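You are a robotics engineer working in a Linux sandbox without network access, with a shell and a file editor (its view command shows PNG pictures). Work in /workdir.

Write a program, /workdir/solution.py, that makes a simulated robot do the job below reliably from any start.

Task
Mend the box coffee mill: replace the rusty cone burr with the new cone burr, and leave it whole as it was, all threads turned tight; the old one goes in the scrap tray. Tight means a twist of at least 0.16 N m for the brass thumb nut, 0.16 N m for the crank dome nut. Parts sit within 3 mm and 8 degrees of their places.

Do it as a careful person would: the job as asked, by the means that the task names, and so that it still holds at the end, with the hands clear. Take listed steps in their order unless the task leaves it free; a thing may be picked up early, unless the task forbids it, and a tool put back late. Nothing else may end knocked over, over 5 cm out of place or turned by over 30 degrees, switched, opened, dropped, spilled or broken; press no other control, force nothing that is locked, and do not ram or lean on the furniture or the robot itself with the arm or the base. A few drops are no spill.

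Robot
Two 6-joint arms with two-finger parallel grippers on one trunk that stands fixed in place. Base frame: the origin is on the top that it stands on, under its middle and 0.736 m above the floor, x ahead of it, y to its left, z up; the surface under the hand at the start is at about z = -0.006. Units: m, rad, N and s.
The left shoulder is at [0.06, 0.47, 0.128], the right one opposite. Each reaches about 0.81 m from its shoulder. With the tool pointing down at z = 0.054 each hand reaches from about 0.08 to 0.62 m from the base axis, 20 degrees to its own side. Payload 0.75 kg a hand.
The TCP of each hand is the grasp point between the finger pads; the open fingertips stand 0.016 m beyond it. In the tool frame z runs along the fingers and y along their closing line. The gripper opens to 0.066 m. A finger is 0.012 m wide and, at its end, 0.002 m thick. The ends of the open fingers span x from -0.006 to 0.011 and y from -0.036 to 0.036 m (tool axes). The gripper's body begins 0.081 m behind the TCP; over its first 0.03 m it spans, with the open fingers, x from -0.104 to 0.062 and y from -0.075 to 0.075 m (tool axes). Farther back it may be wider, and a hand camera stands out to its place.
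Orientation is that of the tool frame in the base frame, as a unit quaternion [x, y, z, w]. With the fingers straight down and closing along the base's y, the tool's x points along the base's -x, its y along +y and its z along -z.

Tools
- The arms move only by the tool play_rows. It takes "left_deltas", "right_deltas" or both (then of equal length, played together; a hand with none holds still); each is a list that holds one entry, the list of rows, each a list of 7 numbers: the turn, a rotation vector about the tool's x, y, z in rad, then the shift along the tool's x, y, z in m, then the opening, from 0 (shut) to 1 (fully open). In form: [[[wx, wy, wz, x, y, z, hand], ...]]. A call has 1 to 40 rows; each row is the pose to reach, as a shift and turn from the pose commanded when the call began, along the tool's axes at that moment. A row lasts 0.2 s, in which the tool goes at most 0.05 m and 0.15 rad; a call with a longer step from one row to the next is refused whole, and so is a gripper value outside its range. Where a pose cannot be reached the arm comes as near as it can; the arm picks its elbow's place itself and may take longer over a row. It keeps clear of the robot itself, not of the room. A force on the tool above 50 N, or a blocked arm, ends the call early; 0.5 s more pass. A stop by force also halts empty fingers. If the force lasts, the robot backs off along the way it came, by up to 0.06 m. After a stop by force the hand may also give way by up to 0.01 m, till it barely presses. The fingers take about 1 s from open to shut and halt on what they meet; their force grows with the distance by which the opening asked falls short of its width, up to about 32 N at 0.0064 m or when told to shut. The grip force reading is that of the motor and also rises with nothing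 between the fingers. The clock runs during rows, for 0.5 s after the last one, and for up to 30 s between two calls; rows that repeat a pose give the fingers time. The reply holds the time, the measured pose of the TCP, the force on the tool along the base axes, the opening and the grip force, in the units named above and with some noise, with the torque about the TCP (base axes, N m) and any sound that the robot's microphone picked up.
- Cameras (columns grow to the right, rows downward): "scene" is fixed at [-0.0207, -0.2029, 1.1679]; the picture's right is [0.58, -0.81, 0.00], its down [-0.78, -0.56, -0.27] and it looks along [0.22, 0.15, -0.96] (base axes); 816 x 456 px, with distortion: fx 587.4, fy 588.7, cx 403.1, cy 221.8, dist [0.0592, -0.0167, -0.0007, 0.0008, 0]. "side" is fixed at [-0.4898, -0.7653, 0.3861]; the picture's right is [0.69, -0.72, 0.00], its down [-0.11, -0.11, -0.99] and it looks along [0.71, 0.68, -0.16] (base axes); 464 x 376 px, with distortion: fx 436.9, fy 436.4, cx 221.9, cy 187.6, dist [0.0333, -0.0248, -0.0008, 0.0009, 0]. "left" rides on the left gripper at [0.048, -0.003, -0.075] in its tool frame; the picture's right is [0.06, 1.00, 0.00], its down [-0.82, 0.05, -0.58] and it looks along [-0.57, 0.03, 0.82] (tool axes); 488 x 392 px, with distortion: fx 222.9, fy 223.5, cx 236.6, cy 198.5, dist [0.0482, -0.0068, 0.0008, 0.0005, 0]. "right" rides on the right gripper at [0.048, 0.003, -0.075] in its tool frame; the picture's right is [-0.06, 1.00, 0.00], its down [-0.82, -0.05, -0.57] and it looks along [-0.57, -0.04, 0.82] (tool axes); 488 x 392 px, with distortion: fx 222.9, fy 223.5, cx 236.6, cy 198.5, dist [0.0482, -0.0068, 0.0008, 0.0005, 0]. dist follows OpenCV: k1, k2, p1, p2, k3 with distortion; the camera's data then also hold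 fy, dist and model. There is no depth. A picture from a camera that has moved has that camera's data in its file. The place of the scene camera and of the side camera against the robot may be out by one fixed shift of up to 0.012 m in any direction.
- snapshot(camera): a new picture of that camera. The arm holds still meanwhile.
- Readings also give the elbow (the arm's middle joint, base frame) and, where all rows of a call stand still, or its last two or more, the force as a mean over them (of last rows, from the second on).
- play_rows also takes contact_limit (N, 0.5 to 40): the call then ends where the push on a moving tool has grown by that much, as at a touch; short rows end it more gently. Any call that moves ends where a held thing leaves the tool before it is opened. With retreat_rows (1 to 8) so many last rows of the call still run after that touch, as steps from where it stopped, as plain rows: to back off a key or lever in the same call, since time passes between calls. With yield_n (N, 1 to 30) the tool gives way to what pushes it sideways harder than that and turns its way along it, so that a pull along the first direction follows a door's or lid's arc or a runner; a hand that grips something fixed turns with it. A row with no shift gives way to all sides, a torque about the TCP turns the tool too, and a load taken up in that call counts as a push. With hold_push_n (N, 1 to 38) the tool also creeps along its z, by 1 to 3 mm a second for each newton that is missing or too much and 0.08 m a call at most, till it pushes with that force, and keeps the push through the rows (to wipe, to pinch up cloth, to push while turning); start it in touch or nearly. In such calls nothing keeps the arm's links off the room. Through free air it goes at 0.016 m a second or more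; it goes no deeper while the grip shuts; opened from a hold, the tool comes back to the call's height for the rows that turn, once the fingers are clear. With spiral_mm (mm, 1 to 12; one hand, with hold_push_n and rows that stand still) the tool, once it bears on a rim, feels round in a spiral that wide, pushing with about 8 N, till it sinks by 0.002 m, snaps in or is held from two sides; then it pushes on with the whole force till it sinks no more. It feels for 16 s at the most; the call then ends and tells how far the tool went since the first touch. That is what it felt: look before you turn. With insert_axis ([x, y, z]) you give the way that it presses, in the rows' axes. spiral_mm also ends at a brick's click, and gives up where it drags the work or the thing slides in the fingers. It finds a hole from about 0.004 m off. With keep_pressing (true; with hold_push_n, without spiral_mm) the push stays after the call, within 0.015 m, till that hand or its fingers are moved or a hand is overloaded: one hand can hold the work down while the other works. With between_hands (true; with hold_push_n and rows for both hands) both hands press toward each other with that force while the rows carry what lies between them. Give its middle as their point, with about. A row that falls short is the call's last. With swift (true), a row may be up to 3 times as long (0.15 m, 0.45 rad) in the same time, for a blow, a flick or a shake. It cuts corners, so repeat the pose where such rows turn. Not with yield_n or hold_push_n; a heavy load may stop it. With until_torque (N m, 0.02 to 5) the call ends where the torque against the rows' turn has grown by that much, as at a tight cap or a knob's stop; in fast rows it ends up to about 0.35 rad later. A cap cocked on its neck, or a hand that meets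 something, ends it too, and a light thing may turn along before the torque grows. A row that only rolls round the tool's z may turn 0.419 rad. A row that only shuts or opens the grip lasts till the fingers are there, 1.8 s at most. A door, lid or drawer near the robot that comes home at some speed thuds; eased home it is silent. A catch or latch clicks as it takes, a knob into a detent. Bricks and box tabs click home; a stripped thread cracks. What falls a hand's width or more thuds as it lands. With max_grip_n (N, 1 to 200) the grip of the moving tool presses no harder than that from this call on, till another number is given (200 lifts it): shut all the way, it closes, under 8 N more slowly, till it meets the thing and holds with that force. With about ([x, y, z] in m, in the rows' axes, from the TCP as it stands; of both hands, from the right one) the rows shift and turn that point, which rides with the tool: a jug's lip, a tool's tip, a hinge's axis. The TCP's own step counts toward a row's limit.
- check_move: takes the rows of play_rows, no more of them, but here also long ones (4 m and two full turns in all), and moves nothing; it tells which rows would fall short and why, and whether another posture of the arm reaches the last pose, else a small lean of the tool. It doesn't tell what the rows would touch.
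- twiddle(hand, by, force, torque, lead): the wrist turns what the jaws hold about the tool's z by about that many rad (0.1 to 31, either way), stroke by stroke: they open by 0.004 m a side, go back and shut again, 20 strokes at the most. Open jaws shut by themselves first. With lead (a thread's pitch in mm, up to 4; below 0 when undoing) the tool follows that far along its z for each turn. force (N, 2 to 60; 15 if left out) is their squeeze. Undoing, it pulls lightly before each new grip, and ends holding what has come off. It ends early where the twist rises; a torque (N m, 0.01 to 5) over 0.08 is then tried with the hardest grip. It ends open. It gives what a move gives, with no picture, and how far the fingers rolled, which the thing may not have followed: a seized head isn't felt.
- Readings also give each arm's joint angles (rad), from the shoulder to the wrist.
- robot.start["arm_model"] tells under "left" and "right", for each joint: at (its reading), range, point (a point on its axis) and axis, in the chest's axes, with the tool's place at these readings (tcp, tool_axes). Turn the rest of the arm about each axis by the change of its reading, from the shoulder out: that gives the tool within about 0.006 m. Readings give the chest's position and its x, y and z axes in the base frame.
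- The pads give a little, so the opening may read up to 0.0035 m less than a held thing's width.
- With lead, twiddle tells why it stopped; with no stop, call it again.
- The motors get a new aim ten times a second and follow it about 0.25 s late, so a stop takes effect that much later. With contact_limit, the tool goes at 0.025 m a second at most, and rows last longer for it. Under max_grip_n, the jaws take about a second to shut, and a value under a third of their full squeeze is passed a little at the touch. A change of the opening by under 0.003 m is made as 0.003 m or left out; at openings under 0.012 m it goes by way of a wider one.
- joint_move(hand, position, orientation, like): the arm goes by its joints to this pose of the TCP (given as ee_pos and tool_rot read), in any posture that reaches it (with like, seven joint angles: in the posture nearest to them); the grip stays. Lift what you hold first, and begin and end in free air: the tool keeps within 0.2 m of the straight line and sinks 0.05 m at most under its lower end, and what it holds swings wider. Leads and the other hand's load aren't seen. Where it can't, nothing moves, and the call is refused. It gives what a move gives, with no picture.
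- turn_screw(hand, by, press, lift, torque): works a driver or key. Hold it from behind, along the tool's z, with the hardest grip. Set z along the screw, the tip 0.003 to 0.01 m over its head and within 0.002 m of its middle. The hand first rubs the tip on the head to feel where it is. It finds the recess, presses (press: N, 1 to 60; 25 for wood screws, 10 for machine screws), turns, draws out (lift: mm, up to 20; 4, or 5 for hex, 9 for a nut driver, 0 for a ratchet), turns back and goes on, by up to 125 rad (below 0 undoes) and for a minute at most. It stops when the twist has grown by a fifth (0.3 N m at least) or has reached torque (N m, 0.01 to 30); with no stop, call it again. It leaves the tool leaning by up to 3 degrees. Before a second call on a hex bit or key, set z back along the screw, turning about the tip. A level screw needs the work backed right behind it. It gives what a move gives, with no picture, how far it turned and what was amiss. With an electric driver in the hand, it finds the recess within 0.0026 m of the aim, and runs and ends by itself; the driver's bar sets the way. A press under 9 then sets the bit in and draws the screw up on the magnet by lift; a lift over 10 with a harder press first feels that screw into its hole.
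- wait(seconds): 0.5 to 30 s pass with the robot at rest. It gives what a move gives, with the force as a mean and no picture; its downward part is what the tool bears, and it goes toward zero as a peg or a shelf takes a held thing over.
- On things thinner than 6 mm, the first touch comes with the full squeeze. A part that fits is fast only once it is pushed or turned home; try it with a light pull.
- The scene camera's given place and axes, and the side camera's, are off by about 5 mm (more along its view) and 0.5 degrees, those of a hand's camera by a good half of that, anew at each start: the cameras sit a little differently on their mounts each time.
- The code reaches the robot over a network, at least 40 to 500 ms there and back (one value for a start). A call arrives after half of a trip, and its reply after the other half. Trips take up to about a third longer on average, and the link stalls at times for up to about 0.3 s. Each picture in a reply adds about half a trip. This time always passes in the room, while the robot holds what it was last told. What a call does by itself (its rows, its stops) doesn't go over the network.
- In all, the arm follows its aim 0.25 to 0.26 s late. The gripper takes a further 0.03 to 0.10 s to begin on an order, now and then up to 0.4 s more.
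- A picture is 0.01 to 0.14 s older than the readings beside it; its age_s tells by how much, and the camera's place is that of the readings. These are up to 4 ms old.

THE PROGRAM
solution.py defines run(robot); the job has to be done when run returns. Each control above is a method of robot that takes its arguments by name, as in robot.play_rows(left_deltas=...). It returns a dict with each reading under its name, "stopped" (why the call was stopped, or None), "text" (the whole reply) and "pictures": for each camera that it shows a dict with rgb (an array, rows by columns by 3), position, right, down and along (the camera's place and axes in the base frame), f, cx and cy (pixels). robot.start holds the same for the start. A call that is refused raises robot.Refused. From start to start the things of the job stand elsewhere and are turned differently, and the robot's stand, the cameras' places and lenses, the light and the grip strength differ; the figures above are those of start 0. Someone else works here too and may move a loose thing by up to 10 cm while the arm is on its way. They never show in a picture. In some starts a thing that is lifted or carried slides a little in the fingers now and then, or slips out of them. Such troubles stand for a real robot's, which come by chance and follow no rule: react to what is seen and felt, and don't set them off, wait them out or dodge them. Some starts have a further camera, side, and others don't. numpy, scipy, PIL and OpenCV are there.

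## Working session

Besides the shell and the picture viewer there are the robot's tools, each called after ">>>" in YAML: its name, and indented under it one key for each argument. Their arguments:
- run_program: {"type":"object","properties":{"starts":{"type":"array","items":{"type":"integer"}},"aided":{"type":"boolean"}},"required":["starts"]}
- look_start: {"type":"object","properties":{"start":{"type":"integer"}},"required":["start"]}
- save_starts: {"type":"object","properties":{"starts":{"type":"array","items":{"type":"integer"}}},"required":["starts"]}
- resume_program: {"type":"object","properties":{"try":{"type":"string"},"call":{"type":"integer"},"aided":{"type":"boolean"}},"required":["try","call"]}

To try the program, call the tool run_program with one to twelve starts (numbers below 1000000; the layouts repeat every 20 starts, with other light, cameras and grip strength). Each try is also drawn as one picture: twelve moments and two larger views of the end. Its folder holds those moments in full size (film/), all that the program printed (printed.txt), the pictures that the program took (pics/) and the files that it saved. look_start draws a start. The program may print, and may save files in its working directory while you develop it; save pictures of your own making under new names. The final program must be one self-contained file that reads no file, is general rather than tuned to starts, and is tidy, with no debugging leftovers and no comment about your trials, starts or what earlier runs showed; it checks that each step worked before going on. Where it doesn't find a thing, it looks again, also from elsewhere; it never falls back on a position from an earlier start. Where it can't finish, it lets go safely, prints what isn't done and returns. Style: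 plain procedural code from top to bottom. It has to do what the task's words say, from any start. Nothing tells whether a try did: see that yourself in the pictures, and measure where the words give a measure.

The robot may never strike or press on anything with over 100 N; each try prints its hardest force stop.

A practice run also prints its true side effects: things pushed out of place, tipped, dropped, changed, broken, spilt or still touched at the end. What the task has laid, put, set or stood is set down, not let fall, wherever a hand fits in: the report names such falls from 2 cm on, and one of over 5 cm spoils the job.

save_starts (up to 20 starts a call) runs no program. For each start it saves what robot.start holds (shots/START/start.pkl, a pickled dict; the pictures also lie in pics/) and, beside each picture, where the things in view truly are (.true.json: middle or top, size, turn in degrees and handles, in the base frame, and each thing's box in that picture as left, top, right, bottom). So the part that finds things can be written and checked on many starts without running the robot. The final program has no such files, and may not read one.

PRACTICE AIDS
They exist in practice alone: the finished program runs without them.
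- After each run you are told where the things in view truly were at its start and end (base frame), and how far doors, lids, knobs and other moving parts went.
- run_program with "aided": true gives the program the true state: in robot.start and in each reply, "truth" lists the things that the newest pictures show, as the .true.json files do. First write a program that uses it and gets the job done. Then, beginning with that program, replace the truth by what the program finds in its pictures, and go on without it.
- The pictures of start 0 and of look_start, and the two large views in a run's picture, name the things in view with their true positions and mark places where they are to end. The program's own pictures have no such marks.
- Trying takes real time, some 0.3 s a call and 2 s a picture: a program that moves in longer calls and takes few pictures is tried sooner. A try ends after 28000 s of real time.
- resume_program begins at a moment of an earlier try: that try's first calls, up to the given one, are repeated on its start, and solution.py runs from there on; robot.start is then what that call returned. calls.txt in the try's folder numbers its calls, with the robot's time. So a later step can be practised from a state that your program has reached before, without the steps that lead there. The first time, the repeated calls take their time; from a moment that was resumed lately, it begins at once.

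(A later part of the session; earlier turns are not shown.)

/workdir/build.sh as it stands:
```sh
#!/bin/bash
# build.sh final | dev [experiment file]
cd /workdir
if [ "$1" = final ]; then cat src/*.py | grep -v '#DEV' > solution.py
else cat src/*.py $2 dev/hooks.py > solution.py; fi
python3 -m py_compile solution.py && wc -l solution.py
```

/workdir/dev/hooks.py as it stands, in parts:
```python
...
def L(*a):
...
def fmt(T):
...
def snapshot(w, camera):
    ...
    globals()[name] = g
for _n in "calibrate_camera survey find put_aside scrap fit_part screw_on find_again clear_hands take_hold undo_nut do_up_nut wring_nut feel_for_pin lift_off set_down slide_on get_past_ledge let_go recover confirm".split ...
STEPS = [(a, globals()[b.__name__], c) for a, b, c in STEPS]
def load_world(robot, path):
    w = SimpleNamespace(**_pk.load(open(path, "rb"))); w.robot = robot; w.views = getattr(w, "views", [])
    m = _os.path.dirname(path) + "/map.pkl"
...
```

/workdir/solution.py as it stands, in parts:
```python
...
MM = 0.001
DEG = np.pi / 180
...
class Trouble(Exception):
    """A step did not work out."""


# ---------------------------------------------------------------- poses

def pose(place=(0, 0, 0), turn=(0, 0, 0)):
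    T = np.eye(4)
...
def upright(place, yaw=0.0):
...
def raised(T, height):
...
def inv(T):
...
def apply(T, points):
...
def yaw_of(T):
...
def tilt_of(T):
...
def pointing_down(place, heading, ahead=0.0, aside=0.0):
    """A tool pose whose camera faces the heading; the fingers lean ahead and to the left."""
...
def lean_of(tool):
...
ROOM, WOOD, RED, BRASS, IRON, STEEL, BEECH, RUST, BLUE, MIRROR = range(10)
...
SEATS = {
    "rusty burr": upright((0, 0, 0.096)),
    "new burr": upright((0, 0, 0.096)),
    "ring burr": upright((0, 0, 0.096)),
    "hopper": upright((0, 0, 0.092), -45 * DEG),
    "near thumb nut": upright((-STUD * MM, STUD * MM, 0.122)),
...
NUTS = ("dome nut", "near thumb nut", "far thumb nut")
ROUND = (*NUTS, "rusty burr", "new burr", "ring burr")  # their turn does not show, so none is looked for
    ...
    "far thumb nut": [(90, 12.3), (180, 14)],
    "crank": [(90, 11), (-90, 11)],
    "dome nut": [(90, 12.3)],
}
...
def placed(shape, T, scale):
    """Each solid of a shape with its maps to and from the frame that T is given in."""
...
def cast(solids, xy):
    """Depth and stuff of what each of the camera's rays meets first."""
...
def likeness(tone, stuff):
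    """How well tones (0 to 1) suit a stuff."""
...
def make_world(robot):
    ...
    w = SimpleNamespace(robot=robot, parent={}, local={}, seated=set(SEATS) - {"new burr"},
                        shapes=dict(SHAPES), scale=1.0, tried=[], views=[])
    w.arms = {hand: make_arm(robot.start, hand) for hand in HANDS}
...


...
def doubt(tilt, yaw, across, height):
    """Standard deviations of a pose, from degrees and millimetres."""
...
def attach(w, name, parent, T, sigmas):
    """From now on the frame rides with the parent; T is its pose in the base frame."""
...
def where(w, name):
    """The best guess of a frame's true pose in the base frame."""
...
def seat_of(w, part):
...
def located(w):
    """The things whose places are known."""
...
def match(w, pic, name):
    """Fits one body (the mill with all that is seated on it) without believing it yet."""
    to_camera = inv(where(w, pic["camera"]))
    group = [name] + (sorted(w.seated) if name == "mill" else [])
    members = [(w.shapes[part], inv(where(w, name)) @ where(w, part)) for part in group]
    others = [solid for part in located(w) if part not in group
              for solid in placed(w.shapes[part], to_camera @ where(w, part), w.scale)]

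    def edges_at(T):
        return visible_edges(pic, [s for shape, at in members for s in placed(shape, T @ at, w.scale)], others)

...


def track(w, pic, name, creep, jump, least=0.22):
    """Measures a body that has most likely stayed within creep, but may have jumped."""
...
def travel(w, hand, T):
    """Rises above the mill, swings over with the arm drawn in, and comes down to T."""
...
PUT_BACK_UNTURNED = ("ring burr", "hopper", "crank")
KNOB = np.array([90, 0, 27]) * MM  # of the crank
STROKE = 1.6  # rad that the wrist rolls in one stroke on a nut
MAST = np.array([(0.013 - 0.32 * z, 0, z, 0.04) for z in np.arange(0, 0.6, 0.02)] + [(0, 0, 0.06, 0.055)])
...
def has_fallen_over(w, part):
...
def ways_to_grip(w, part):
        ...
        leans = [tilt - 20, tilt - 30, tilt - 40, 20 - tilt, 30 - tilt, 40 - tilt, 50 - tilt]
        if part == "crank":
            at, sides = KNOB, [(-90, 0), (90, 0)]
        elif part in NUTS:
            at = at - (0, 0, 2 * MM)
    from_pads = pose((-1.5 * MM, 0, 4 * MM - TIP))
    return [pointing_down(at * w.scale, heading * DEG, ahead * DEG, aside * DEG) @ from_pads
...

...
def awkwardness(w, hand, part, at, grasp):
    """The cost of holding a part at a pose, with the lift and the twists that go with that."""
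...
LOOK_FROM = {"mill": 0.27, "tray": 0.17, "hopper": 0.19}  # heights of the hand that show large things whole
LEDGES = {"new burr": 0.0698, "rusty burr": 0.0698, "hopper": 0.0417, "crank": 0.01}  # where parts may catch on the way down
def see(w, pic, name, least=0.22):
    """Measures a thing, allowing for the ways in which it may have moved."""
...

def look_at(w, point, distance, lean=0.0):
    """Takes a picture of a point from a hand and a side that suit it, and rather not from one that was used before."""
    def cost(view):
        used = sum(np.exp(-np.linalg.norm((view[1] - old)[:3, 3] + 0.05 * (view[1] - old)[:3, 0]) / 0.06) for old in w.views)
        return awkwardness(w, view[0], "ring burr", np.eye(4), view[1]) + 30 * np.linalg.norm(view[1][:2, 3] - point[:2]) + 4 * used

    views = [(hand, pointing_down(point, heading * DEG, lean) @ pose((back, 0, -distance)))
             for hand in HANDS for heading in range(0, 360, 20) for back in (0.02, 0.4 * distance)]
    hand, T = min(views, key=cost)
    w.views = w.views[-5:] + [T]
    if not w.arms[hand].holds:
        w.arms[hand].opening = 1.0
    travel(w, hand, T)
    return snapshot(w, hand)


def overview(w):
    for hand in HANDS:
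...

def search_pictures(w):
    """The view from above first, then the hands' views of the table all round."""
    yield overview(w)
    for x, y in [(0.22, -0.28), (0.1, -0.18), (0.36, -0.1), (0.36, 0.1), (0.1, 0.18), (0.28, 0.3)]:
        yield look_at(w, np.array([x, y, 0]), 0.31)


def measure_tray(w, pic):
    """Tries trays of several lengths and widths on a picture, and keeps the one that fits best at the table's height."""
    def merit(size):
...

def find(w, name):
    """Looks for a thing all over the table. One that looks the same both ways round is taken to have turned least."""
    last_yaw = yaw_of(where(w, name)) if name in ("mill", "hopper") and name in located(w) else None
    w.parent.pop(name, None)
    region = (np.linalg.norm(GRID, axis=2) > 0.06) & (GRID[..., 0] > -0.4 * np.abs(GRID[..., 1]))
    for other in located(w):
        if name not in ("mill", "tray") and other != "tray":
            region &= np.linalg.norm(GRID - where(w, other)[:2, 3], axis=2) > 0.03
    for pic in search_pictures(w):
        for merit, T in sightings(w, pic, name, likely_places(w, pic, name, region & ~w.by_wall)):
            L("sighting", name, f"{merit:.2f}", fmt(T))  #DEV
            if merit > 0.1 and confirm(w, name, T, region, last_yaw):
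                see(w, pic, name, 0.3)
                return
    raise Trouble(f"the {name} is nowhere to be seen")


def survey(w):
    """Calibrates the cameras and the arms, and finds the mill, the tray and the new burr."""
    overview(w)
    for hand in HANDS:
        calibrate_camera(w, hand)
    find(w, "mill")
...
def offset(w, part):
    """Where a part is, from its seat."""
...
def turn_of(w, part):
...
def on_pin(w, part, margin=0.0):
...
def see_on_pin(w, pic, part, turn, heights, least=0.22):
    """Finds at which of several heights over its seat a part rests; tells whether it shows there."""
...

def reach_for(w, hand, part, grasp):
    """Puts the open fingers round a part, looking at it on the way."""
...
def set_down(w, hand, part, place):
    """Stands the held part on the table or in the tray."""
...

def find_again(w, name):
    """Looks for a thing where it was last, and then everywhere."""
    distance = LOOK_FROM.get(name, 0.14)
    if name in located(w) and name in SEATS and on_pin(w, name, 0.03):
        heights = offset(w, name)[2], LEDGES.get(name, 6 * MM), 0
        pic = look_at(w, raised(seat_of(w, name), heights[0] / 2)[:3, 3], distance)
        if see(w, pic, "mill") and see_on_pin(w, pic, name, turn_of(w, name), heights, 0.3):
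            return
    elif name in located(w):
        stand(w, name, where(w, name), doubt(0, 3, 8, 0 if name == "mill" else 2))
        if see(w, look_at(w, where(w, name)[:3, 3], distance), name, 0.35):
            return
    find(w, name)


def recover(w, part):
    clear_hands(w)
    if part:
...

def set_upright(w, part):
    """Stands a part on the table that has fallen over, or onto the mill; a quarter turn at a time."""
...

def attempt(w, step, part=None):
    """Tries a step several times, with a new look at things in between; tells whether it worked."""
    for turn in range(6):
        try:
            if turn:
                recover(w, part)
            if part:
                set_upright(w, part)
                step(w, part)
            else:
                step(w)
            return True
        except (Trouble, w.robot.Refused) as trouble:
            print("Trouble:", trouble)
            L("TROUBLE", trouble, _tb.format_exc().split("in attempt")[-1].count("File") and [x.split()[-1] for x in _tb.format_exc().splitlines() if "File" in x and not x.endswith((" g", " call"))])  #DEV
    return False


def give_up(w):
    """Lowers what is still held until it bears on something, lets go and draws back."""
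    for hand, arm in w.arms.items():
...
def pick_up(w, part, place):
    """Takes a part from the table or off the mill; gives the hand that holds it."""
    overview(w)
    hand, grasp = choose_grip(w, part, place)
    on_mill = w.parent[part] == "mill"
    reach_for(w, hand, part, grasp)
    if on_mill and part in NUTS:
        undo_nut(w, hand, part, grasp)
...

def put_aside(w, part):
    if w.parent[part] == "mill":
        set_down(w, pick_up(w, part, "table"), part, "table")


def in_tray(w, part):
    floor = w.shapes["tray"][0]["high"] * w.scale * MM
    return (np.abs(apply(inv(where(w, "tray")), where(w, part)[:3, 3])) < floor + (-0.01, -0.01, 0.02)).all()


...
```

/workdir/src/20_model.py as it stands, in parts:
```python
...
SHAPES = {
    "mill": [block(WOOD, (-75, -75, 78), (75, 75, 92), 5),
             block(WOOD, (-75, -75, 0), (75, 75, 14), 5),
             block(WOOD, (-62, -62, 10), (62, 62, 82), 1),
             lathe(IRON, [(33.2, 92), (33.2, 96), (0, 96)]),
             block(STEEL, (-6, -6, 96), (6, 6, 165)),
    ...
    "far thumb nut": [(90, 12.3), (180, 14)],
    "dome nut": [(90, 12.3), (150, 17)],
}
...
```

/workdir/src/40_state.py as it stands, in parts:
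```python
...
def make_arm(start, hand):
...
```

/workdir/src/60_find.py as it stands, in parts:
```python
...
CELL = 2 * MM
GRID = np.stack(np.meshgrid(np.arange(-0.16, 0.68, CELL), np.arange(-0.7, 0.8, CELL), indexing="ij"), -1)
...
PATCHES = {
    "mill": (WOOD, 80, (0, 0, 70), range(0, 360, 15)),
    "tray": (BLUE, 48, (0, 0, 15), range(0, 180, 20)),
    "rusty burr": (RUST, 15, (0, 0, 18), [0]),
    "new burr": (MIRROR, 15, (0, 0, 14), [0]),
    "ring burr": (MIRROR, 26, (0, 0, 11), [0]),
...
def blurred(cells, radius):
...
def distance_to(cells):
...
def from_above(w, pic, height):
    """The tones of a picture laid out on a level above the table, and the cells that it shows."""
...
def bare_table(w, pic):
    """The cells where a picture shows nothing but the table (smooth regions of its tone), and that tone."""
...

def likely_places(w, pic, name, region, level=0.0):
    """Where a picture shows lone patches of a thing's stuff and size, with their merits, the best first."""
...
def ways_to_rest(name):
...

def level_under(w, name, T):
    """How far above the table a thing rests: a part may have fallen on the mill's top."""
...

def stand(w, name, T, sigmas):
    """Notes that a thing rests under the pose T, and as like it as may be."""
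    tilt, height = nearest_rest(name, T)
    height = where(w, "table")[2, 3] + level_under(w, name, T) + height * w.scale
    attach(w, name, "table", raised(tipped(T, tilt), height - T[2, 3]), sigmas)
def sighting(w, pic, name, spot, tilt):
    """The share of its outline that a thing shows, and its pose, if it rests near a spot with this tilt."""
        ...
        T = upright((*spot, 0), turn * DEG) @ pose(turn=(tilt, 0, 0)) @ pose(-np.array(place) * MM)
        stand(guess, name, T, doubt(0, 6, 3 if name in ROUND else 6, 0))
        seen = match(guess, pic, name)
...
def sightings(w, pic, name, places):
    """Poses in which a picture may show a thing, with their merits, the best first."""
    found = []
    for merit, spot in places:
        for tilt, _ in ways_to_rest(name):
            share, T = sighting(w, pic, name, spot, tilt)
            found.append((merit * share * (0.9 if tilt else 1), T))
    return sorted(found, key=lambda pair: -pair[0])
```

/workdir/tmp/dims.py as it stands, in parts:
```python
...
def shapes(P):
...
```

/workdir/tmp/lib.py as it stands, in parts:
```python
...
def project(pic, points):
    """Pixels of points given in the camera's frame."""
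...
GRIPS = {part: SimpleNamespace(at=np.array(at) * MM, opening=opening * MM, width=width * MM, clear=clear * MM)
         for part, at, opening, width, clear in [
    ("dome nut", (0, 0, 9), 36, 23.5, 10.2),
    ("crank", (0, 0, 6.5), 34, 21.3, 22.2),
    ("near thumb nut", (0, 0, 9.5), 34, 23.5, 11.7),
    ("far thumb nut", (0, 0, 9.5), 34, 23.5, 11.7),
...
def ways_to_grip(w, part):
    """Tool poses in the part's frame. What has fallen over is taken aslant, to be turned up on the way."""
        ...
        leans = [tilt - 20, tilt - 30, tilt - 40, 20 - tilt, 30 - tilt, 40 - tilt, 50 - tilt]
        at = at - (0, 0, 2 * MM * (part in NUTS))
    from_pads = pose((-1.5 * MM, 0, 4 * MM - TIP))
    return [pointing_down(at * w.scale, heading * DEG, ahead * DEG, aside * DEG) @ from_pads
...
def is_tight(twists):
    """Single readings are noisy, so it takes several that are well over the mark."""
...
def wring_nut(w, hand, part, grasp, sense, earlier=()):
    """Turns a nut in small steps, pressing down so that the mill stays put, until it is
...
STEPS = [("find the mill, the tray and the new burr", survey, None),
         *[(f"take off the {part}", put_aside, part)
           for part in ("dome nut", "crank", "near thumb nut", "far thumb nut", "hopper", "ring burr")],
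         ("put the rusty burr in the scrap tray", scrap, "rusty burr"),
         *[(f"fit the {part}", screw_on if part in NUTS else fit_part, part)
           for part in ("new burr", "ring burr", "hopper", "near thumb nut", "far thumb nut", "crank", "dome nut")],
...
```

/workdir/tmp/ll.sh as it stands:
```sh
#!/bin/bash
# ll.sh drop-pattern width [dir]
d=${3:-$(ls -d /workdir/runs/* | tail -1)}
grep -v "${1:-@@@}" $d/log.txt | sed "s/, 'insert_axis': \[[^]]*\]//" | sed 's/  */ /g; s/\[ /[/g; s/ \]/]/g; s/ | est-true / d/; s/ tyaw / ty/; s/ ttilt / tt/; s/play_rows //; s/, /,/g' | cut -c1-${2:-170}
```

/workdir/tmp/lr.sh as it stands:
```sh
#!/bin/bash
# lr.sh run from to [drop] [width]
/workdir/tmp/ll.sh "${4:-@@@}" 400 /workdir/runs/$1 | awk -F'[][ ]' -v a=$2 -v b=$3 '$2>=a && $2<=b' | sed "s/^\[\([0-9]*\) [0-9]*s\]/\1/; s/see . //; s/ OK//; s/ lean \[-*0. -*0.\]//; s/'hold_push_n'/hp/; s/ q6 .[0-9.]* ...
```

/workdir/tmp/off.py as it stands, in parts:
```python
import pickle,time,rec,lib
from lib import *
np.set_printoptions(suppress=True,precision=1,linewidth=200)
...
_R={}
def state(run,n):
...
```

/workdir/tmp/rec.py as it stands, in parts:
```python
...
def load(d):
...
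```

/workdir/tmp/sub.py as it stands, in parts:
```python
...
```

View /workdir/tmp/a.png

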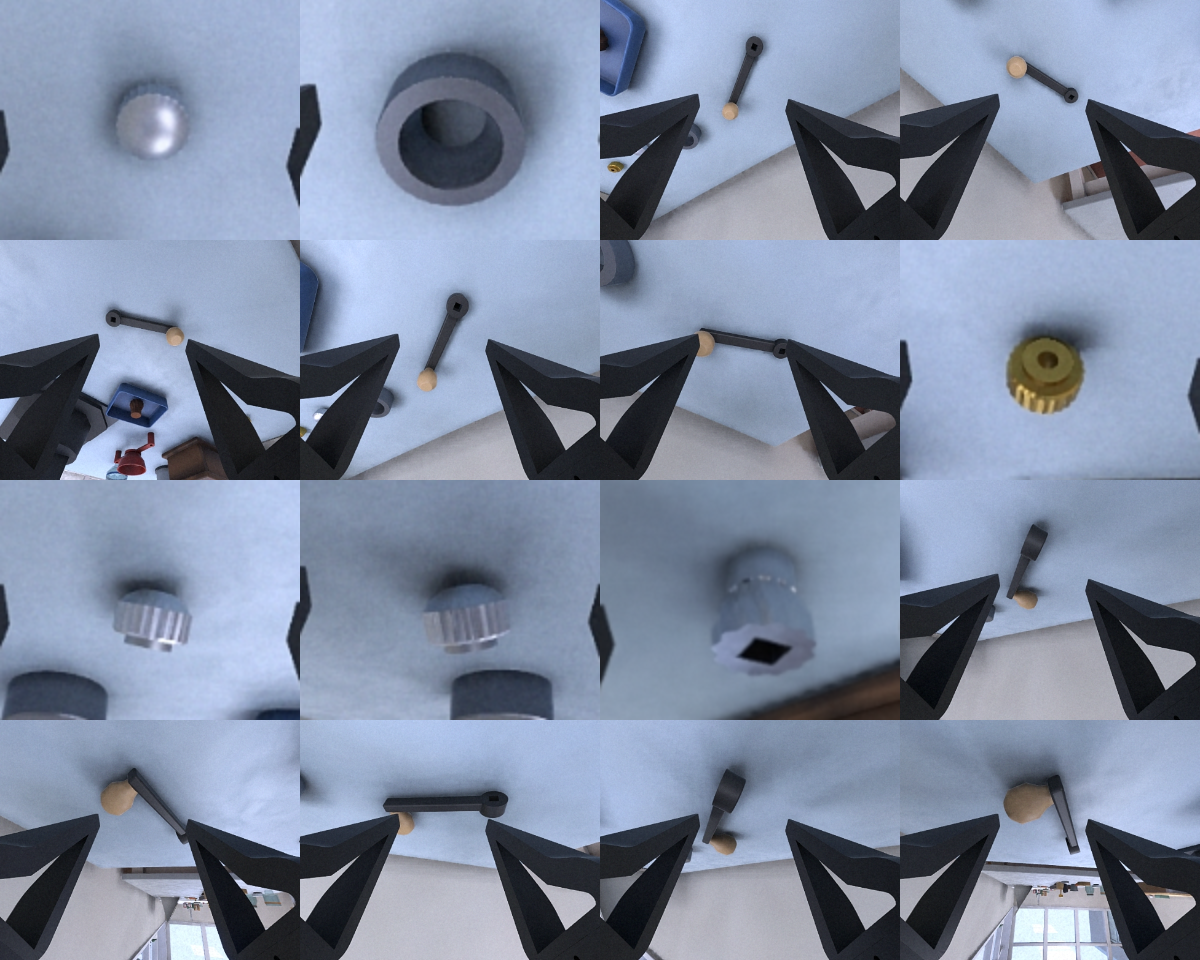

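```bash
cd /workdir/tmp && cat > ed.py <<'E'
from sub import *
sub('20_','''    "dome nut": [(90, 12.3), (150, 17)],''','''    "crank": [(90, 11), (-90, 11)],
    "dome nut": [(90, 12.3), (170, 18.5)],''')
sub('70_','''STROKE = 1.6''','''KNOB = np.array([90, 0, 27]) * MM  # of the crank
STROKE = 1.6''')
sub('70_','''        at = at - (0, 0, 2 * MM * (part in NUTS))
''','''        if part == "crank":
            at, sides = KNOB, [(-90, 0), (90, 0)]
        elif part in NUTS:
            at = at - (0, 0, 2 * MM)
''')
sub('00_','''    """A step did not work out."""
''','''    """A step did not work out."""


class Lost(Trouble):
    """A thing is nowhere to be seen."""
''')
put('likely_places','''
def stuff_toward(w, pic, cells, height):
    """Which known stuff a camera sees toward some cells of a level above the table."""
    to_camera = inv(where(w, pic["camera"]))
    known = [solid for name in located(w) for solid in placed(w.shapes[name], to_camera @ where(w, name), w.scale)]
    rays = apply(to_camera @ where(w, "table"), np.c_[GRID[cells], np.full(cells.sum(), height)])
    stuff = np.full(cells.shape, ROOM)
    stuff[cells] = cast(known, rays[:, :2] / rays[:, 2:])[1]
    return stuff


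def level_under(w, name, spots):
    """How far above the table a thing would rest: a part may have fallen on the mill's top."""
    if name not in SEATS:
        return np.zeros(spots.shape[:-1])
    mill = where(w, "mill")
    return 0.092 * w.scale * (np.abs((spots - mill[:2, 3]) @ mill[:2, :2]).max(-1) < 0.075 * w.scale)


def patch_merit(w, pic, name, level):
    """How much each cell of the table or of the mill's top looks like a lone patch of a thing's stuff and size."""
    stuff, radius, place, _ = PATCHES[name]
    height = level + place[2] * MM * (stuff != MIRROR)
    tone, shown = from_above(w, pic, height)
    bare, usual = bare_table(w, pic)
    if level:
        shown &= distance_to(stuff_toward(w, pic, level_under(w, name, GRID) > 0, height) > WOOD) > 5 * MM
        bare = ~shown | (likeness(tone, WOOD) > 0.5)

    def around(cells, distance):
        shifts = np.round(distance * MM / CELL * np.exp(1j * np.arange(0, 360, 15) * DEG))
        return np.mean([np.roll(cells, (int(s.real), int(s.imag)), (0, 1)) for s in shifts], axis=0)

    if stuff == MIRROR:
        grey = (np.abs(tone - usual * (0.6, 0.6, 1)) < (0.06, 0.08, 1.1 if name == "ring burr" else 0.6)).all(2)
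        merit = blurred(grey & shown & ~bare, 0.7 * radius * MM) ** 2
        return merit * np.maximum(around(bare, radius + 16), 0.8 * around(bare, radius + 28))
    suits = np.maximum(likeness(tone, stuff), likeness(tone, RED) * (name == "mill"))
    merit = blurred(suits * shown * ~bare, 0.6 * radius * MM)
    return merit * (1 - 0.8 * around(merit, 1.9 * radius)) * (blurred(bare, 0.08) > 0.1)


def likely_places(w, pic, name, region):
    """Where a picture may show a thing, with the merits of these places, the best first."""
    levels = level_under(w, name, GRID)
    merit = sum(patch_merit(w, pic, name, level) * region * (levels == level) for level in np.unique(levels))
    places, least = [], max(0.15, 0.5 * merit.max())
    while len(places) < 4 and merit.max() > least:
        best = np.unravel_index(merit.argmax(), merit.shape)
        places.append((merit[best], GRID[best]))
        merit[np.linalg.norm(GRID - GRID[best], axis=2) < 2 * PATCHES[name][1] * MM] = 0
    return places
''')
s=open('/workdir/src/60_find.py').read()
a=s.rindex('def level_under'); b=s.index('def stand(')
open('/workdir/src/60_find.py','w').write(s[:a]+s[b:])
sub('60_','level_under(w, name, T) + height','level_under(w, name, T[:2, 3]) + height')
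sub('60_','3 if name in ROUND else 6','3 if name in NUTS else 6')
sub('60_','''    found = []
    for merit, spot in places:
        for tilt, _ in ways_to_rest(name):
            share, T = sighting(w, pic, name, spot, tilt)
            found.append((merit * share * (0.9 if tilt else 1), T))
''','''    found = []
    for merit, spot in places:
        share, T = max((sighting(w, pic, name, spot, tilt) for tilt, _ in ways_to_rest(name)),
                       key=lambda pair: pair[0] * (0.9 if tilt_of(pair[1]) > 0.1 else 1))
        found.append((merit * share, T))
''')
sub('70_','''    to_camera = inv(where(w, pic["camera"]))
    known = [solid for name in located(w)
             for solid in placed(w.shapes[name], to_camera @ where(w, name), w.scale)]
    rays = apply(to_camera @ where(w, "table"), np.c_[GRID[~bare], np.zeros((~bare).sum())])
    covered = np.zeros_like(bare)
    covered[~bare] = cast(known, rays[:, :2] / rays[:, 2:])[1] != ROOM
    unknown = ~bare & (distance_to(covered) > 0.022)
''','''    unknown = ~bare & (distance_to(stuff_toward(w, pic, ~bare, 0) != ROOM) > 0.022)
''')
put('look_at','''
def look_at(w, point, distance, lean=0.0):
    """Takes a picture of a point from a hand and a side that suit it, and rather not from where one was taken lately."""
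    def cost(view):
        hand, T = view
        apart = [np.linalg.norm((T - old)[:3, 3] + 0.05 * (T - old)[:3, 0]) for old in w.views]
        detour = 30 * np.linalg.norm(T[:2, 3] - point[:2]) + 60 * (lean - lean_of(T))
        return awkwardness(w, hand, "ring burr", np.eye(4), T) + detour + 4 * np.exp(-np.array(apart) / 0.06).sum()

    views = [(hand, pointing_down(point, heading * DEG, ahead) @ pose((back, 0, -distance)))
             for hand in HANDS for heading in range(0, 360, 20) for ahead, back in ((lean, 0.02), (0, 0.4 * distance))]
    hand, T = min(views, key=cost)
    w.views = w.views[-5:] + [T]
    w.arms[hand].opening = 1.0
    travel(w, hand, T)
    return snapshot(w, hand)
''')
put('search_pictures','''
def search_pictures(w):
    """The view from above first, then the hands' views of the mill and of the table all round."""
    yield overview(w)
    for _ in range(3 * ("mill" in located(w))):
        yield look_at(w, where(w, "mill")[:3, 3], LOOK_FROM["mill"])
    for x, y in [(0.22, -0.28), (0.1, -0.18), (0.36, -0.1), (0.36, 0.1), (0.1, 0.18), (0.28, 0.3)]:
        yield look_at(w, np.array([x, y, 0]), 0.31)
''')
put('confirm','''
def way_it_lies(w, name, spot):
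    """Tells from two low views how a round part lies, which hardly shows from above; gives the last view too."""
    pics = [look_at(w, spot, 0.06, 30 * DEG)]
    shares = [sighting(w, dict(pics[0], faint=60), name, spot[:2], tilt)[0] for tilt, _ in ways_to_rest(name)]
    pic = look_at(w, spot, 0.06, 30 * DEG)
    fits = [sighting(w, dict(pic, faint=60), name, spot[:2], tilt) for tilt, _ in ways_to_rest(name)]
    return max(zip(shares, fits), key=lambda pair: pair[0] + pair[1][0])[1][1], pic


def rests_at(w, pic, name, T):
    """Tells whether a picture shows a thing resting at about T, and if so notes that."""
    stand(w, name, T, doubt(0, 3, 10, 0 if name == "mill" else 2))
    if name == "tray":
        measure_tray(w, pic)
    if not track(w, pic, name, np.zeros(6), np.zeros(6), 0.4 if name in ("mill", "new burr", *NUTS) else 0.3):
        del w.parent[name]
    return name in w.parent


def confirm(w, name, T, region, last):
    """Looks from close by at a thing that was sighted at T; tells whether it is there.
    One that looks the same both ways round is taken to have turned least since it was last seen."""
    patch = np.array(PATCHES[name][2]) * MM
    spot = apply(T, patch)[:2]
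    pic = look_at(w, np.r_[T[:2, 3], level_under(w, name, spot)], LOOK_FROM.get(name, 0.14))
    places = likely_places(w, pic, name, region & (np.linalg.norm(GRID - spot, axis=2) < 0.13)) + [(0.6, spot)]
    for _, T in sightings(w, pic, name, places)[:2]:
        if last is not None and name in ("mill", "hopper") and np.cos(yaw_of(T) - yaw_of(last)) < 0:
            T = T @ upright((0, 0, 0), np.pi)
        if rests_at(w, pic, name, T):
            if name in ROUND and (last is not None or has_fallen_over(w, name)):
                T, pic = way_it_lies(w, name, apply(where(w, name), patch))
                return rests_at(w, pic, name, T)
            return True
    return False
''')
sub('80_','''    pics = [look_at(w, spot, 0.06, 30 * DEG)]
    shares = [sighting(w, dict(pics[0], faint=60), name, spot[:2], tilt)[0] for tilt, _ in ways_to_rest(name)]
    pic = look_at(w, spot, 0.06, 30 * DEG)
    fits = [sighting(w, dict(pic, faint=60), name, spot[:2], tilt) for tilt, _ in ways_to_rest(name)]
    return max(zip(shares, fits), key=lambda pair: pair[0] + pair[1][0])[1][1], pic
''','''    merits = 0
    for _ in range(2):
        pic = look_at(w, spot, 0.06, 30 * DEG)
        shares, poses = zip(*[sighting(w, dict(pic, faint=60), name, spot[:2], tilt) for tilt, _ in ways_to_rest(name)])
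        merits += np.array(shares)
        L("lies", np.array(shares) * 100)  #DEV
    return poses[merits.argmax()], pic
''')
put('find','''
def find(w, name):
    """Looks for a thing where it was last, and then all over the table."""
    if name in located(w):
        w.last_seen[name] = where(w, name)
        del w.parent[name]
    region = (np.linalg.norm(GRID, axis=2) > 0.06) & (GRID[..., 0] > -0.4 * np.abs(GRID[..., 1]))
    for other in located(w):
        if name in SEATS and other != "tray":
            region &= np.linalg.norm(GRID - where(w, other)[:2, 3], axis=2) > 0.025
    last = w.last_seen.get(name)
    if last is not None and name in SEATS and confirm(w, name, last, region, last):
        return
    for pic in search_pictures(w):
        for merit, T in sightings(w, pic, name, likely_places(w, pic, name, region & ~w.by_wall)):
            L("sighting", name, f"{merit:.2f}", fmt(T))  #DEV
            if merit > 0.1 and confirm(w, name, T, region, last):
                if pic["camera"] == "scene camera":
                    see(w, pic, name, 0.3)
                return
    raise Lost(f"the {name} is nowhere to be seen")
''')
sub('40_','tried=[], views=[])','tried=[], views=[], last_seen={})')
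put('find_again','''
def find_again(w, name):
    """Makes sure where a thing is: a part may still be on its pin, and the mill or the tray has seldom moved far."""
    distance = LOOK_FROM.get(name, 0.14)
    if name in located(w) and name not in SEATS:
        stand(w, name, where(w, name), doubt(0, 3, 8, 0 if name == "mill" else 2))
        if see(w, look_at(w, where(w, name)[:3, 3], distance), name, 0.35):
            return
    elif name in located(w) and on_pin(w, name, 0.1):
        last, turn, heights = where(w, name), turn_of(w, name), (offset(w, name)[2], LEDGES.get(name, 6 * MM), 0)
        for _ in range(3):
            pic = look_at(w, raised(seat_of(w, name), heights[0] / 2)[:3, 3], distance)
            if see(w, pic, "mill") and see_on_pin(w, pic, name, turn, heights, 0.3):
                return
        attach(w, name, "table", last, np.zeros(6))
    find(w, name)
''')
put('set_upright','')
put('attempt','''
def attempt(w, step, part=None):
    """Tries a step several times, with a new look at things in between; tells whether it worked.
    A nut that has got lost on its way off the mill may lie in the hopper, and is looked for again later."""
    for turn in range(6):
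        try:
            if turn or part and part not in located(w):
                recover(w, part)
            if part:
                step(w, part)
            else:
                step(w)
            return True
        except (Trouble, w.robot.Refused) as trouble:
            print("Trouble:", trouble)
            L("TROUBLE", trouble, _tb.format_exc().split("in attempt")[-1].count("File") and [x.split()[-1] for x in _tb.format_exc().splitlines() if "File" in x and not x.endswith((" g", " call"))])  #DEV
            if isinstance(trouble, Lost) and step is put_aside and part in NUTS and "mill" in located(w):
                return True
    return False
''')
put('put_aside','''
def put_aside(w, part):
    """Stands a part on the table; one that has fallen over is turned up a quarter turn at a time."""
    for _ in range(5):
        if where(w, part)[2, 3] < 0.05 and not has_fallen_over(w, part):
            return
        set_down(w, pick_up(w, part, "table"), part, "table")
    raise Trouble(f"the {part} does not stand up")
''')
sub('90_','''gives the hand that holds it."""
    overview(w)
''','''gives the hand that holds it."""
    on_mill = w.parent[part] == "mill"
    if place != "table" and not on_mill:
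        put_aside(w, part)
    overview(w)
''')
sub('90_','''    on_mill = w.parent[part] == "mill"
    reach_for''','''    reach_for''')
sub('../dev/hooks.py','w.views = getattr(w, "views", [])','w.views = getattr(w, "views", []); w.last_seen = getattr(w, "last_seen", {})')
E
python3 ed.py; cd ..; ./build.sh dev; python3 -m pyflakes solution.py; grep -n "^\[66[0-9]" runs/033_start46/log.txt | cut -c1-110 | head; ls runs/033_start46/st | grep -E '066'; ls runs/033_start41/st | grep -E '022'; ls runs/028_start0/st | grep 047;  ls runs/028_start3/st | grep 050
```

```text
1908 solution.py
901:[660 1350s]   . play_rows l 1 [-0.6 -0.2  0.2 -0.7  2.3 -0.3]  p [117.1  35.5 137.7] F [-0.5, -3.8, -0.2] 
902:[661 1355s]   . play_rows l 30 [0. 0. 0. 0. 0. 0.] {'until_torque': 0.08} p [116.2  38.3 135.8] F [0.0, 3.
903:[662 1357s]   . play_rows l 1 [ 0.5 -0.4 -0.1 -0.7 -0.3 -3.4]  p [116.8  36.6 135.7] F [1.0, -3.1, -0.8] T
904:[663 1358s]   . play_rows l 2 [0. 0. 0. 0. 0. 0.]  p [116.8  36.6 135.7] F [0.7, -2.4, -1.7] Tz -0.02 w 0.
905:[664 1358s] see l mill OK  0.56 chi 1.2  [180.1   4.1   0.6] yaw 10.4 lean [0. 0.] s 0.963 | est-true [-0.
906:[664 1358s] see l near thumb nut OK  0.56 chi 2.2  rel -14.1d [ 0.   0.  -0.2] tilt 0.0  | est-true [-1.9 
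907:[664 1358s] >> wring_nut left near thumb nut 1
908:[665 1360s]   . play_rows l 7 [ -0.7  -0.6 -51.6  -1.    2.5   0.8]  p [117.4  38.6 135.7] F [0.8, -6.5, -
909:[666 1361s]   . play_rows l 1 [ 0.1  0.6 -0.5  2.7 -1.1  1.7]  p [116.2  36.9 135.5] F [0.5, -6.9, 2.5] Tz
910:[667 1362s]   . play_rows l 2 [0. 0. 0. 0. 0. 0.]  p [115.2  37.3 134.8] F [-0.3, -3.5, 0.3] Tz -0.05 w 0.
0664.pkl
0022.pkl
0223.pkl
0225.pkl
0227.pkl
0470.pkl
0472.pkl
0475.pkl
0477.pkl
0502.pkl
0506.pkl
python3.13: No module named pyflakes
```

```bash
cd /workdir/tmp && cat > ed.py <<'E'
from sub import *
sub('90_','''        last, turn, heights = where(w, name), turn_of(w, name), (offset(w, name)[2], LEDGES.get(name, 6 * MM), 0)
''','''        last, turn = where(w, name), turn_of(w, name)
        heights = min(offset(w, name)[2], GRIPS[name].clear), LEDGES.get(name, 6 * MM), 0
''')
E
python3 ed.py; cd ..; python3 - <<'E'
import pickle
for p in ('028_start0/st/0477','033_start41/st/0227'):
    d=pickle.load(open('runs/'+p+'.pkl','rb')); print(list(d), list(vars(d['arms']['left'])), d['cov'].shape, d.get('tried',[])[-1:], list(d['rows'])[:6])
E
cat > dev/e20.py <<'E'
def steps(w, a, b):
    for _, step, part in STEPS[a:b + 1]:
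        if not attempt(w, step, part): break
def slipped(robot, path, k, k2=None):
    w = load_world(robot, "/workdir/runs/" + path + ".pkl"); part = STEPS[k][2]; w.tried = []
    w.shapes = dict(SHAPES, tray=w.shapes["tray"])
    fresh = _pk.load(open("/workdir/runs/" + path.split("/")[0] + "/rec.pkl", "rb"))
    for h, arm in w.arms.items():
        for key, v in vars(make_arm(fresh, h)).items():
            if not hasattr(arm, key) or key == "span": setattr(arm, key, v)
        arm.holds = None
    attach(w, part, "table", where(w, part), np.zeros(6))
    attempt(w, recover, part); steps(w, k, k2 or k)
def run(robot):
    t = robot.start["time_s"]; L("t", t)
    def at(run, n): return abs(float(open(f"/workdir/runs/{run}/calls.txt").read().splitlines()[n - 1].split()[1]) - t) < 4
    if at("033_start46", 664):
        w = load_world(robot, "/workdir/runs/033_start46/st/0664.pkl"); part = "near thumb nut"; tw = [0]
        for _ in range(6):
            tw = wring_nut(w, "left", part, ways_to_grip(w, part)[0], 1, tw)
            if is_tight(tw): break
        steps(w, 12, 15)
    elif at("033_start41", 228): slipped(robot, "033_start41/st/0227", 3)
    elif at("028_start0", 478): slipped(robot, "028_start0/st/0477", 10)
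    elif at("028_start3", 507): slipped(robot, "028_start3/st/0506", 10)
E
for x in 033_start46:664 033_start41:228 028_start0:478 028_start3:507; do sed -n "${x#*:}p" runs/${x%:*}/calls.txt; done; ./build.sh dev dev/e20.py
```

```text
['parent', 'local', 'seated', 'shapes', 'scale', 'tried', 'arms', 'errors', 'rows', 'cov'] ['used', 'opening', 'strain', 'holds', 'zero', 'range', 'points', 'axes', 'home', 'q', 'width', 'wrist', 'span', 'mount', 'twist'] (114, 114) [('hopper', 'mill', 'left')] ['scale', 'table', 'scene camera', 'left camera', 'right camera', 'mill']
['parent', 'local', 'seated', 'shapes', 'scale', 'tried', 'arms', 'errors', 'rows', 'cov'] ['used', 'opening', 'strain', 'holds', 'zero', 'range', 'points', 'axes', 'home', 'q', 'width', 'wrist', 'span', 'mount', 'twist'] (114, 114) [('near thumb nut', 'table', 'left', 0)] ['scale', 'table', 'scene camera', 'left camera', 'right camera', 'mill']
664 1357.8 s snapshot
228 616.0 s play_rows
478 1027.6 s play_rows
507 1089.0 s play_rows
1934 solution.py
```

>>> resume_program:
  try: "033_start46"
  call: 664
  aided: true

```text
start 46: the program ran to its end; ended at 1865 s after 236 calls; force stops 0; side effects: none; picture: runs/038_start46/film.png
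truly, at the start (base frame, m): new cone burr middle [0.364, 0.114, 0.014], turned -139.0 degrees; ring burr middle [0.176, 0.0, 0.102], turned -81.0 degrees; bean hopper middle [0.176, 0.0, 0.12], turned -36.0 degrees; mill crank middle [0.133, -0.006, 0.178], turned -171.0 degrees; brass thumb nut middle [0.118, 0.043, 0.125], turned -48.0 degrees; brass thumb nut middle [0.234, -0.042, 0.123], turned -81.0 degrees; crank dome nut middle [0.176, 0.0, 0.18], turned -81.0 degrees; rusty cone burr middle [0.176, 0.0, 0.107], turned -81.0 degrees; scrap top [0.233, 0.167, 0.003], turned -90.0 degrees; box coffee mill middle [0.176, 0.0, 0.09], turned -81.0 degrees; scrap tray middle [0.233, 0.167, 0.013], turned -90.0 degrees; box mill drawer middle [0.162, -0.002, 0.027], slid to 0.0 (shut 0.0, open 0.072); coffee mill leaflet middle [0.464, -0.236, 0.134], turned -94.0 degrees; burr card middle [0.209, -0.278, 0.001], turned -81.0 degrees
truly, at the end (base frame, m): new cone burr middle [0.183, 0.008, 0.107], turned -174.0 degrees; ring burr middle [0.181, 0.008, 0.102], turned -86.0 degrees; bean hopper middle [0.183, 0.008, 0.12], turned -40.0 degrees; mill crank middle [0.139, 0.004, 0.178], turned -175.0 degrees; brass thumb nut middle [0.126, 0.054, 0.123], turned 107.0 degrees; brass thumb nut middle [0.238, -0.038, 0.123], turned -54.0 degrees; crank dome nut middle [0.182, 0.008, 0.18], turned 25.0 degrees; rusty cone burr middle [0.235, 0.165, 0.018], turned -15.0 degrees; scrap top [0.233, 0.167, 0.003], turned -90.0 degrees; burr card middle [0.209, -0.278, 0.001], turned -81.0 degrees; coffee mill leaflet middle [0.464, -0.236, 0.134], turned -94.0 degrees; scrap tray middle [0.233, 0.167, 0.013], turned -90.0 degrees
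truly, parts that move: box mill drawer slides from 0 (shut) to 72 (open) mm: 0 at the start, 0 to 0 on the way, 0 at the end
```

>>> resume_program:
  try: "033_start41"
  call: 228
  aided: true

```text
start 41: the program ran to its end; ended at 781 s after 42 calls; force stops 0; side effects: none; picture: runs/039_start41/film.png
truly, at the start (base frame, m): new cone burr middle [0.175, -0.179, 0.014], turned -164.0 degrees; ring burr middle [0.236, -0.037, 0.11], turned -95.0 degrees; bean hopper middle [0.236, -0.037, 0.129], turned -50.0 degrees; mill crank middle [0.188, -0.033, 0.192], turned 175.0 degrees; brass thumb nut middle [0.186, 0.023, 0.135], turned 175.0 degrees; brass thumb nut middle [0.286, -0.098, 0.134], turned -168.0 degrees; crank dome nut middle [0.236, -0.037, 0.194], turned -95.0 degrees; rusty cone burr middle [0.236, -0.037, 0.114], turned -95.0 degrees; scrap top [0.343, 0.215, 0.001], turned -115.0 degrees; box coffee mill middle [0.236, -0.037, 0.096], turned -95.0 degrees; box mill drawer middle [0.221, -0.036, 0.028], slid to 0.0 (shut 0.0, open 0.079); burr card middle [0.2, -0.315, -0.001], turned -95.0 degrees; coffee mill leaflet middle [0.462, -0.353, 0.136], turned -99.0 degrees; scrap tray middle [0.343, 0.215, 0.011], turned -115.0 degrees
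truly, at the end (base frame, m): 
truly, parts that move: box mill drawer slides from 0 (shut) to 79 (open) mm: 0 at the start, 0 to 0 on the way, 0 at the end
```

>>> resume_program:
  try: "028_start0"
  call: 478
  aided: true

```text
start 0: the program ran to its end; ended at 1168 s after 74 calls; force stops 0; side effects: none; picture: runs/040_start0/film.png
truly, at the start (base frame, m): new cone burr middle [0.144, -0.113, 0.011], turned 177.0 degrees; ring burr middle [0.165, 0.066, 0.107], turned -86.0 degrees; bean hopper middle [0.165, 0.066, 0.127], turned -41.0 degrees; mill crank middle [0.117, 0.063, 0.19], turned -176.0 degrees; brass thumb nut middle [0.105, 0.118, 0.132], turned 177.0 degrees; brass thumb nut middle [0.225, 0.014, 0.132], turned 116.0 degrees; crank dome nut middle [0.165, 0.066, 0.192], turned -86.0 degrees; rusty cone burr middle [0.165, 0.066, 0.112], turned -86.0 degrees; scrap top [0.229, 0.372, -0.002], turned -74.0 degrees; scrap tray middle [0.229, 0.372, 0.008], turned -74.0 degrees; coffee mill leaflet middle [0.426, -0.227, 0.127], turned -87.0 degrees; box coffee mill middle [0.165, 0.066, 0.094], turned -86.0 degrees; box mill drawer middle [0.15, 0.065, 0.025], slid to 0.0 (shut 0.0, open 0.079); burr card middle [0.174, -0.214, -0.004], turned -86.0 degrees
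truly, at the end (base frame, m): new cone burr middle [0.167, 0.065, 0.112], turned -176.0 degrees; ring burr middle [0.168, 0.064, 0.107], turned -83.0 degrees; bean hopper middle [0.168, 0.065, 0.127], turned -37.0 degrees; mill crank middle [0.384, 0.48, 0.015], turned 120.0 degrees; brass thumb nut middle [0.441, 0.322, 0.002], turned -83.0 degrees; brass thumb nut middle [0.0, -0.202, 0.002], turned 142.0 degrees; crank dome nut middle [0.392, 0.21, 0.004], turned -154.0 degrees; rusty cone burr middle [0.224, 0.373, 0.015], turned -14.0 degrees; scrap top [0.229, 0.372, -0.002], turned -74.0 degrees; box coffee mill middle [0.167, 0.065, 0.094], turned -82.0 degrees; box mill drawer middle [0.152, 0.063, 0.025], slid to 0.0 (shut 0.0, open 0.079); burr card middle [0.174, -0.214, -0.004], turned -86.0 degrees; water flask middle [-0.084, 0.189, 0.033], turned -95.0 degrees; coffee mill leaflet middle [0.426, -0.227, 0.127], turned -87.0 degrees; scrap tray middle [0.229, 0.372, 0.008], turned -74.0 degrees
truly, parts that move: box mill drawer slides from 0 (shut) to 79 (open) mm: 0 at the start, 0 to 0 on the way, 0 at the end
```

```bash
cd /workdir; tmp/sum.sh 038; tmp/sum.sh 040;  tmp/lr.sh 039_start41 0 100 " \. " 150 | tail -32; tmp/lr.sh 040_start0 0 35 " \. " 150
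```

```text
== 038_start46 [236 1864s] real 668.37431 0 oor; plans l11 r8 l7 
 | far:s.....!....! 0 [8 8 8 12 10 13 16 19] 0 [15 12 20 25 27 26 24 33] 0 [20 9 21 31] | crank:s | dome:s..........! 0 [30 33 34]
== 040_start0 [74 1168s] real 147.170165 0 oor; plans l86/42 l7/16 
 | hopper:bbbbbbb
10 lies [3.5 10.4 7.]
12 lies [1.1 5.2 4.3]
12 near thumb nut NO 0.24 chi 0.4 rel -20.1d [-2.7 24.5 -115.] tilt 90.0 
14 sighting near thumb nut 0.44 [348.2 431.5 6.9] yaw -74.6 lean [-55.2 -15.2]
14 >> confirm near thumb nut
16 near thumb nut NO 0.00 chi 0.0 [342.6 419. 7.3] yaw -170.2 lean [-9.7 56.5] 
16 near thumb nut NO 0.00 chi 0.0 [342. 424. -5.6] yaw 0.0 
16 sighting near thumb nut 0.15 [278.4 38.6 103.7] yaw -148.8 lean [-29.6 49.]
16 >> confirm near thumb nut
19 near thumb nut NO 0.26 chi 0.8 [277.9 43.8 7.3] yaw -155.7 lean [-23.6 52.2] 
19 near thumb nut 0.54 chi 0.2 rel -43.8d [-15.3 -8.3 -18.8] tilt 90.0 
23 lies [0.3 3. 1.6]
26 lies [0.2 7.7 3.1]
26 near thumb nut NO 0.26 chi 0.7 rel -4.5d [-18.7 -4.7 -18.5] tilt 90.0 
26 sighting near thumb nut 0.00 [336. -78. -5.6] yaw 0.0
26 sighting near thumb nut 0.00 [336. 42. -5.6] yaw 0.0
29 sighting near thumb nut 0.17 [302.1 -92.5 103.5] yaw 53.9 lean [46.3 -33.8]
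29 >> confirm near thumb nut
31 near thumb nut NO 0.40 chi 0.4 [316.4 -100.9 7.3] yaw -114.5 lean [-52.2 23.7] 
31 near thumb nut NO 0.12 chi 0.8 [303.3 23.2 103.7] yaw 103.0 lean [55.8 12.8] 
31 sighting near thumb nut 0.08 [303.2 -81.2 102.5] yaw 108.6 lean [54.3 18.3]
31 sighting near thumb nut 0.00 [342. 448. -5.6] yaw 0.0
33 sighting near thumb nut 0.00 [358. -112. -5.6] yaw 0.0
33 sighting near thumb nut 0.00 [336. -126. -5.6] yaw 0.0
35 sighting near thumb nut 0.58 [-54.3 276.3 -5.6] yaw 0.0
35 >> confirm near thumb nut
38 near thumb nut 0.65 chi 0.3 [-61.3 282.1 9.6] yaw 0.0 FLIP 
40 lies [24.8 20.5 19.2]
42 lies [24.3 20.4 18.1]
42 near thumb nut 0.60 chi 0.1 [-59.1 282.1 -5.6] yaw 0.0 
42 >> put_aside near thumb nut
42 real 124.23643040657043 cpu 21.376877569
0 t 1027.6
0 >> recover hopper
0 >> clear_hands
3 >> find_again mill
5 mill 0.65 chi 0.5 [165.6 64.4 -4.8] yaw 7.8 s 1.060 d[-1.4 -0.6 1.1] ty-82.0 tt0
5 >> find_again hopper
5 >> find hopper
5 >> confirm hopper
7 hopper 0.74 chi 2.1 [77. 250.3 0.3] yaw 3.5 lean [-3. 49.5] d[-2.9 0.7 -2.1] ty3.0 tt60
7 >> fit_part hopper
7 >> put_aside hopper
9 plan hopper table left cost 86.6 other inf heading -91 lean 42 (array([0.8,-0.5,2.8,0.5,0.8,-1.1]),np.float64(0.0))
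11 hopper 0.57 chi 2.3 [75.4 248.4 0.2] yaw 3.5 lean [-3.1 49.5] d[-4.5 -1.1 -2.2] ty3.0 tt60
13 hopper 0.59 chi 1.3 [75.2 248.5 0.4] yaw 3.5 lean [-3. 49.5] d[-4.7 -1.1 -2.] ty3.0 tt60
17 hopper 0.68 chi 2.2 [75. 246.8 0.5] yaw 3.2 lean [-2.8 49.5] d[-3.7 -0.8 -1.9] ty3.0 tt60
20 >> take_hold left hopper
22 hopper JUMP(0.08) 0.68 chi 5.3 [-4.6 -4.1 9. 4.8 -14.3 -5.2] [80.5 235.6 9.8] yaw 11.0 lean [-7.3 51.] d[-3.9 -1. -1.9] ty11.0 tt64
22 >> set_down left hopper table
25 hopper JUMP(0.55) 0.75 chi 1.1 [0.5 2.2 0.8 -2.5 -0.1 1.5] [404.9 119.6 82.4] yaw -178.5 lean [0.1 -6.7] d[-3. -0.6 2.4] ty-179.0 tt7
29 >> let_go left hopper table
32 hopper 0.69 chi 1.1 [405. 111.5 -4.3] yaw 179.7 d[-2. -0.5 1.9] ty179.0 tt0
34 plan hopper mill left cost 7.8 other 25.8 heading 87 lean 16 (array([1. ,0.5,1.5,-0.3,1.2,2.6]),np.float64(0.0))
```

```bash
cd /workdir/tmp && export OMP_NUM_THREADS=1; cat ../src/*.py > lib.py; python3 - <<'E'
from off import *
ims=[]
for n in (38,40,42):
    w,pic,t=state('039_start41',n); print(n,lean_of(where(w,pic['camera'].split()[0]))/DEG, pic['position'],t)
    u,v=project(pic,apply(inv(where(w,pic['camera'])),np.r_[-0.06,0.282,0.005])).astype(int); u=np.clip(u,50,438);v=np.clip(v,40,352)
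    ims.append(np.vstack([cv2.resize(pic['rgb'],(400,320)),cv2.resize(pic['rgb'][v-40:v+40,u-50:u+50],(400,320),interpolation=cv2.INTER_CUBIC)]))
cv2.imwrite('a.png',np.hstack(ims)[...,::-1])
E
```

```text
38 0.07042635096197104 [0.  0.3 0.2] {}
40 30.00310471242346 [0.1 0.2 0.1] {}
42 29.99112834906669 [0.1 0.2 0.1] {}
```

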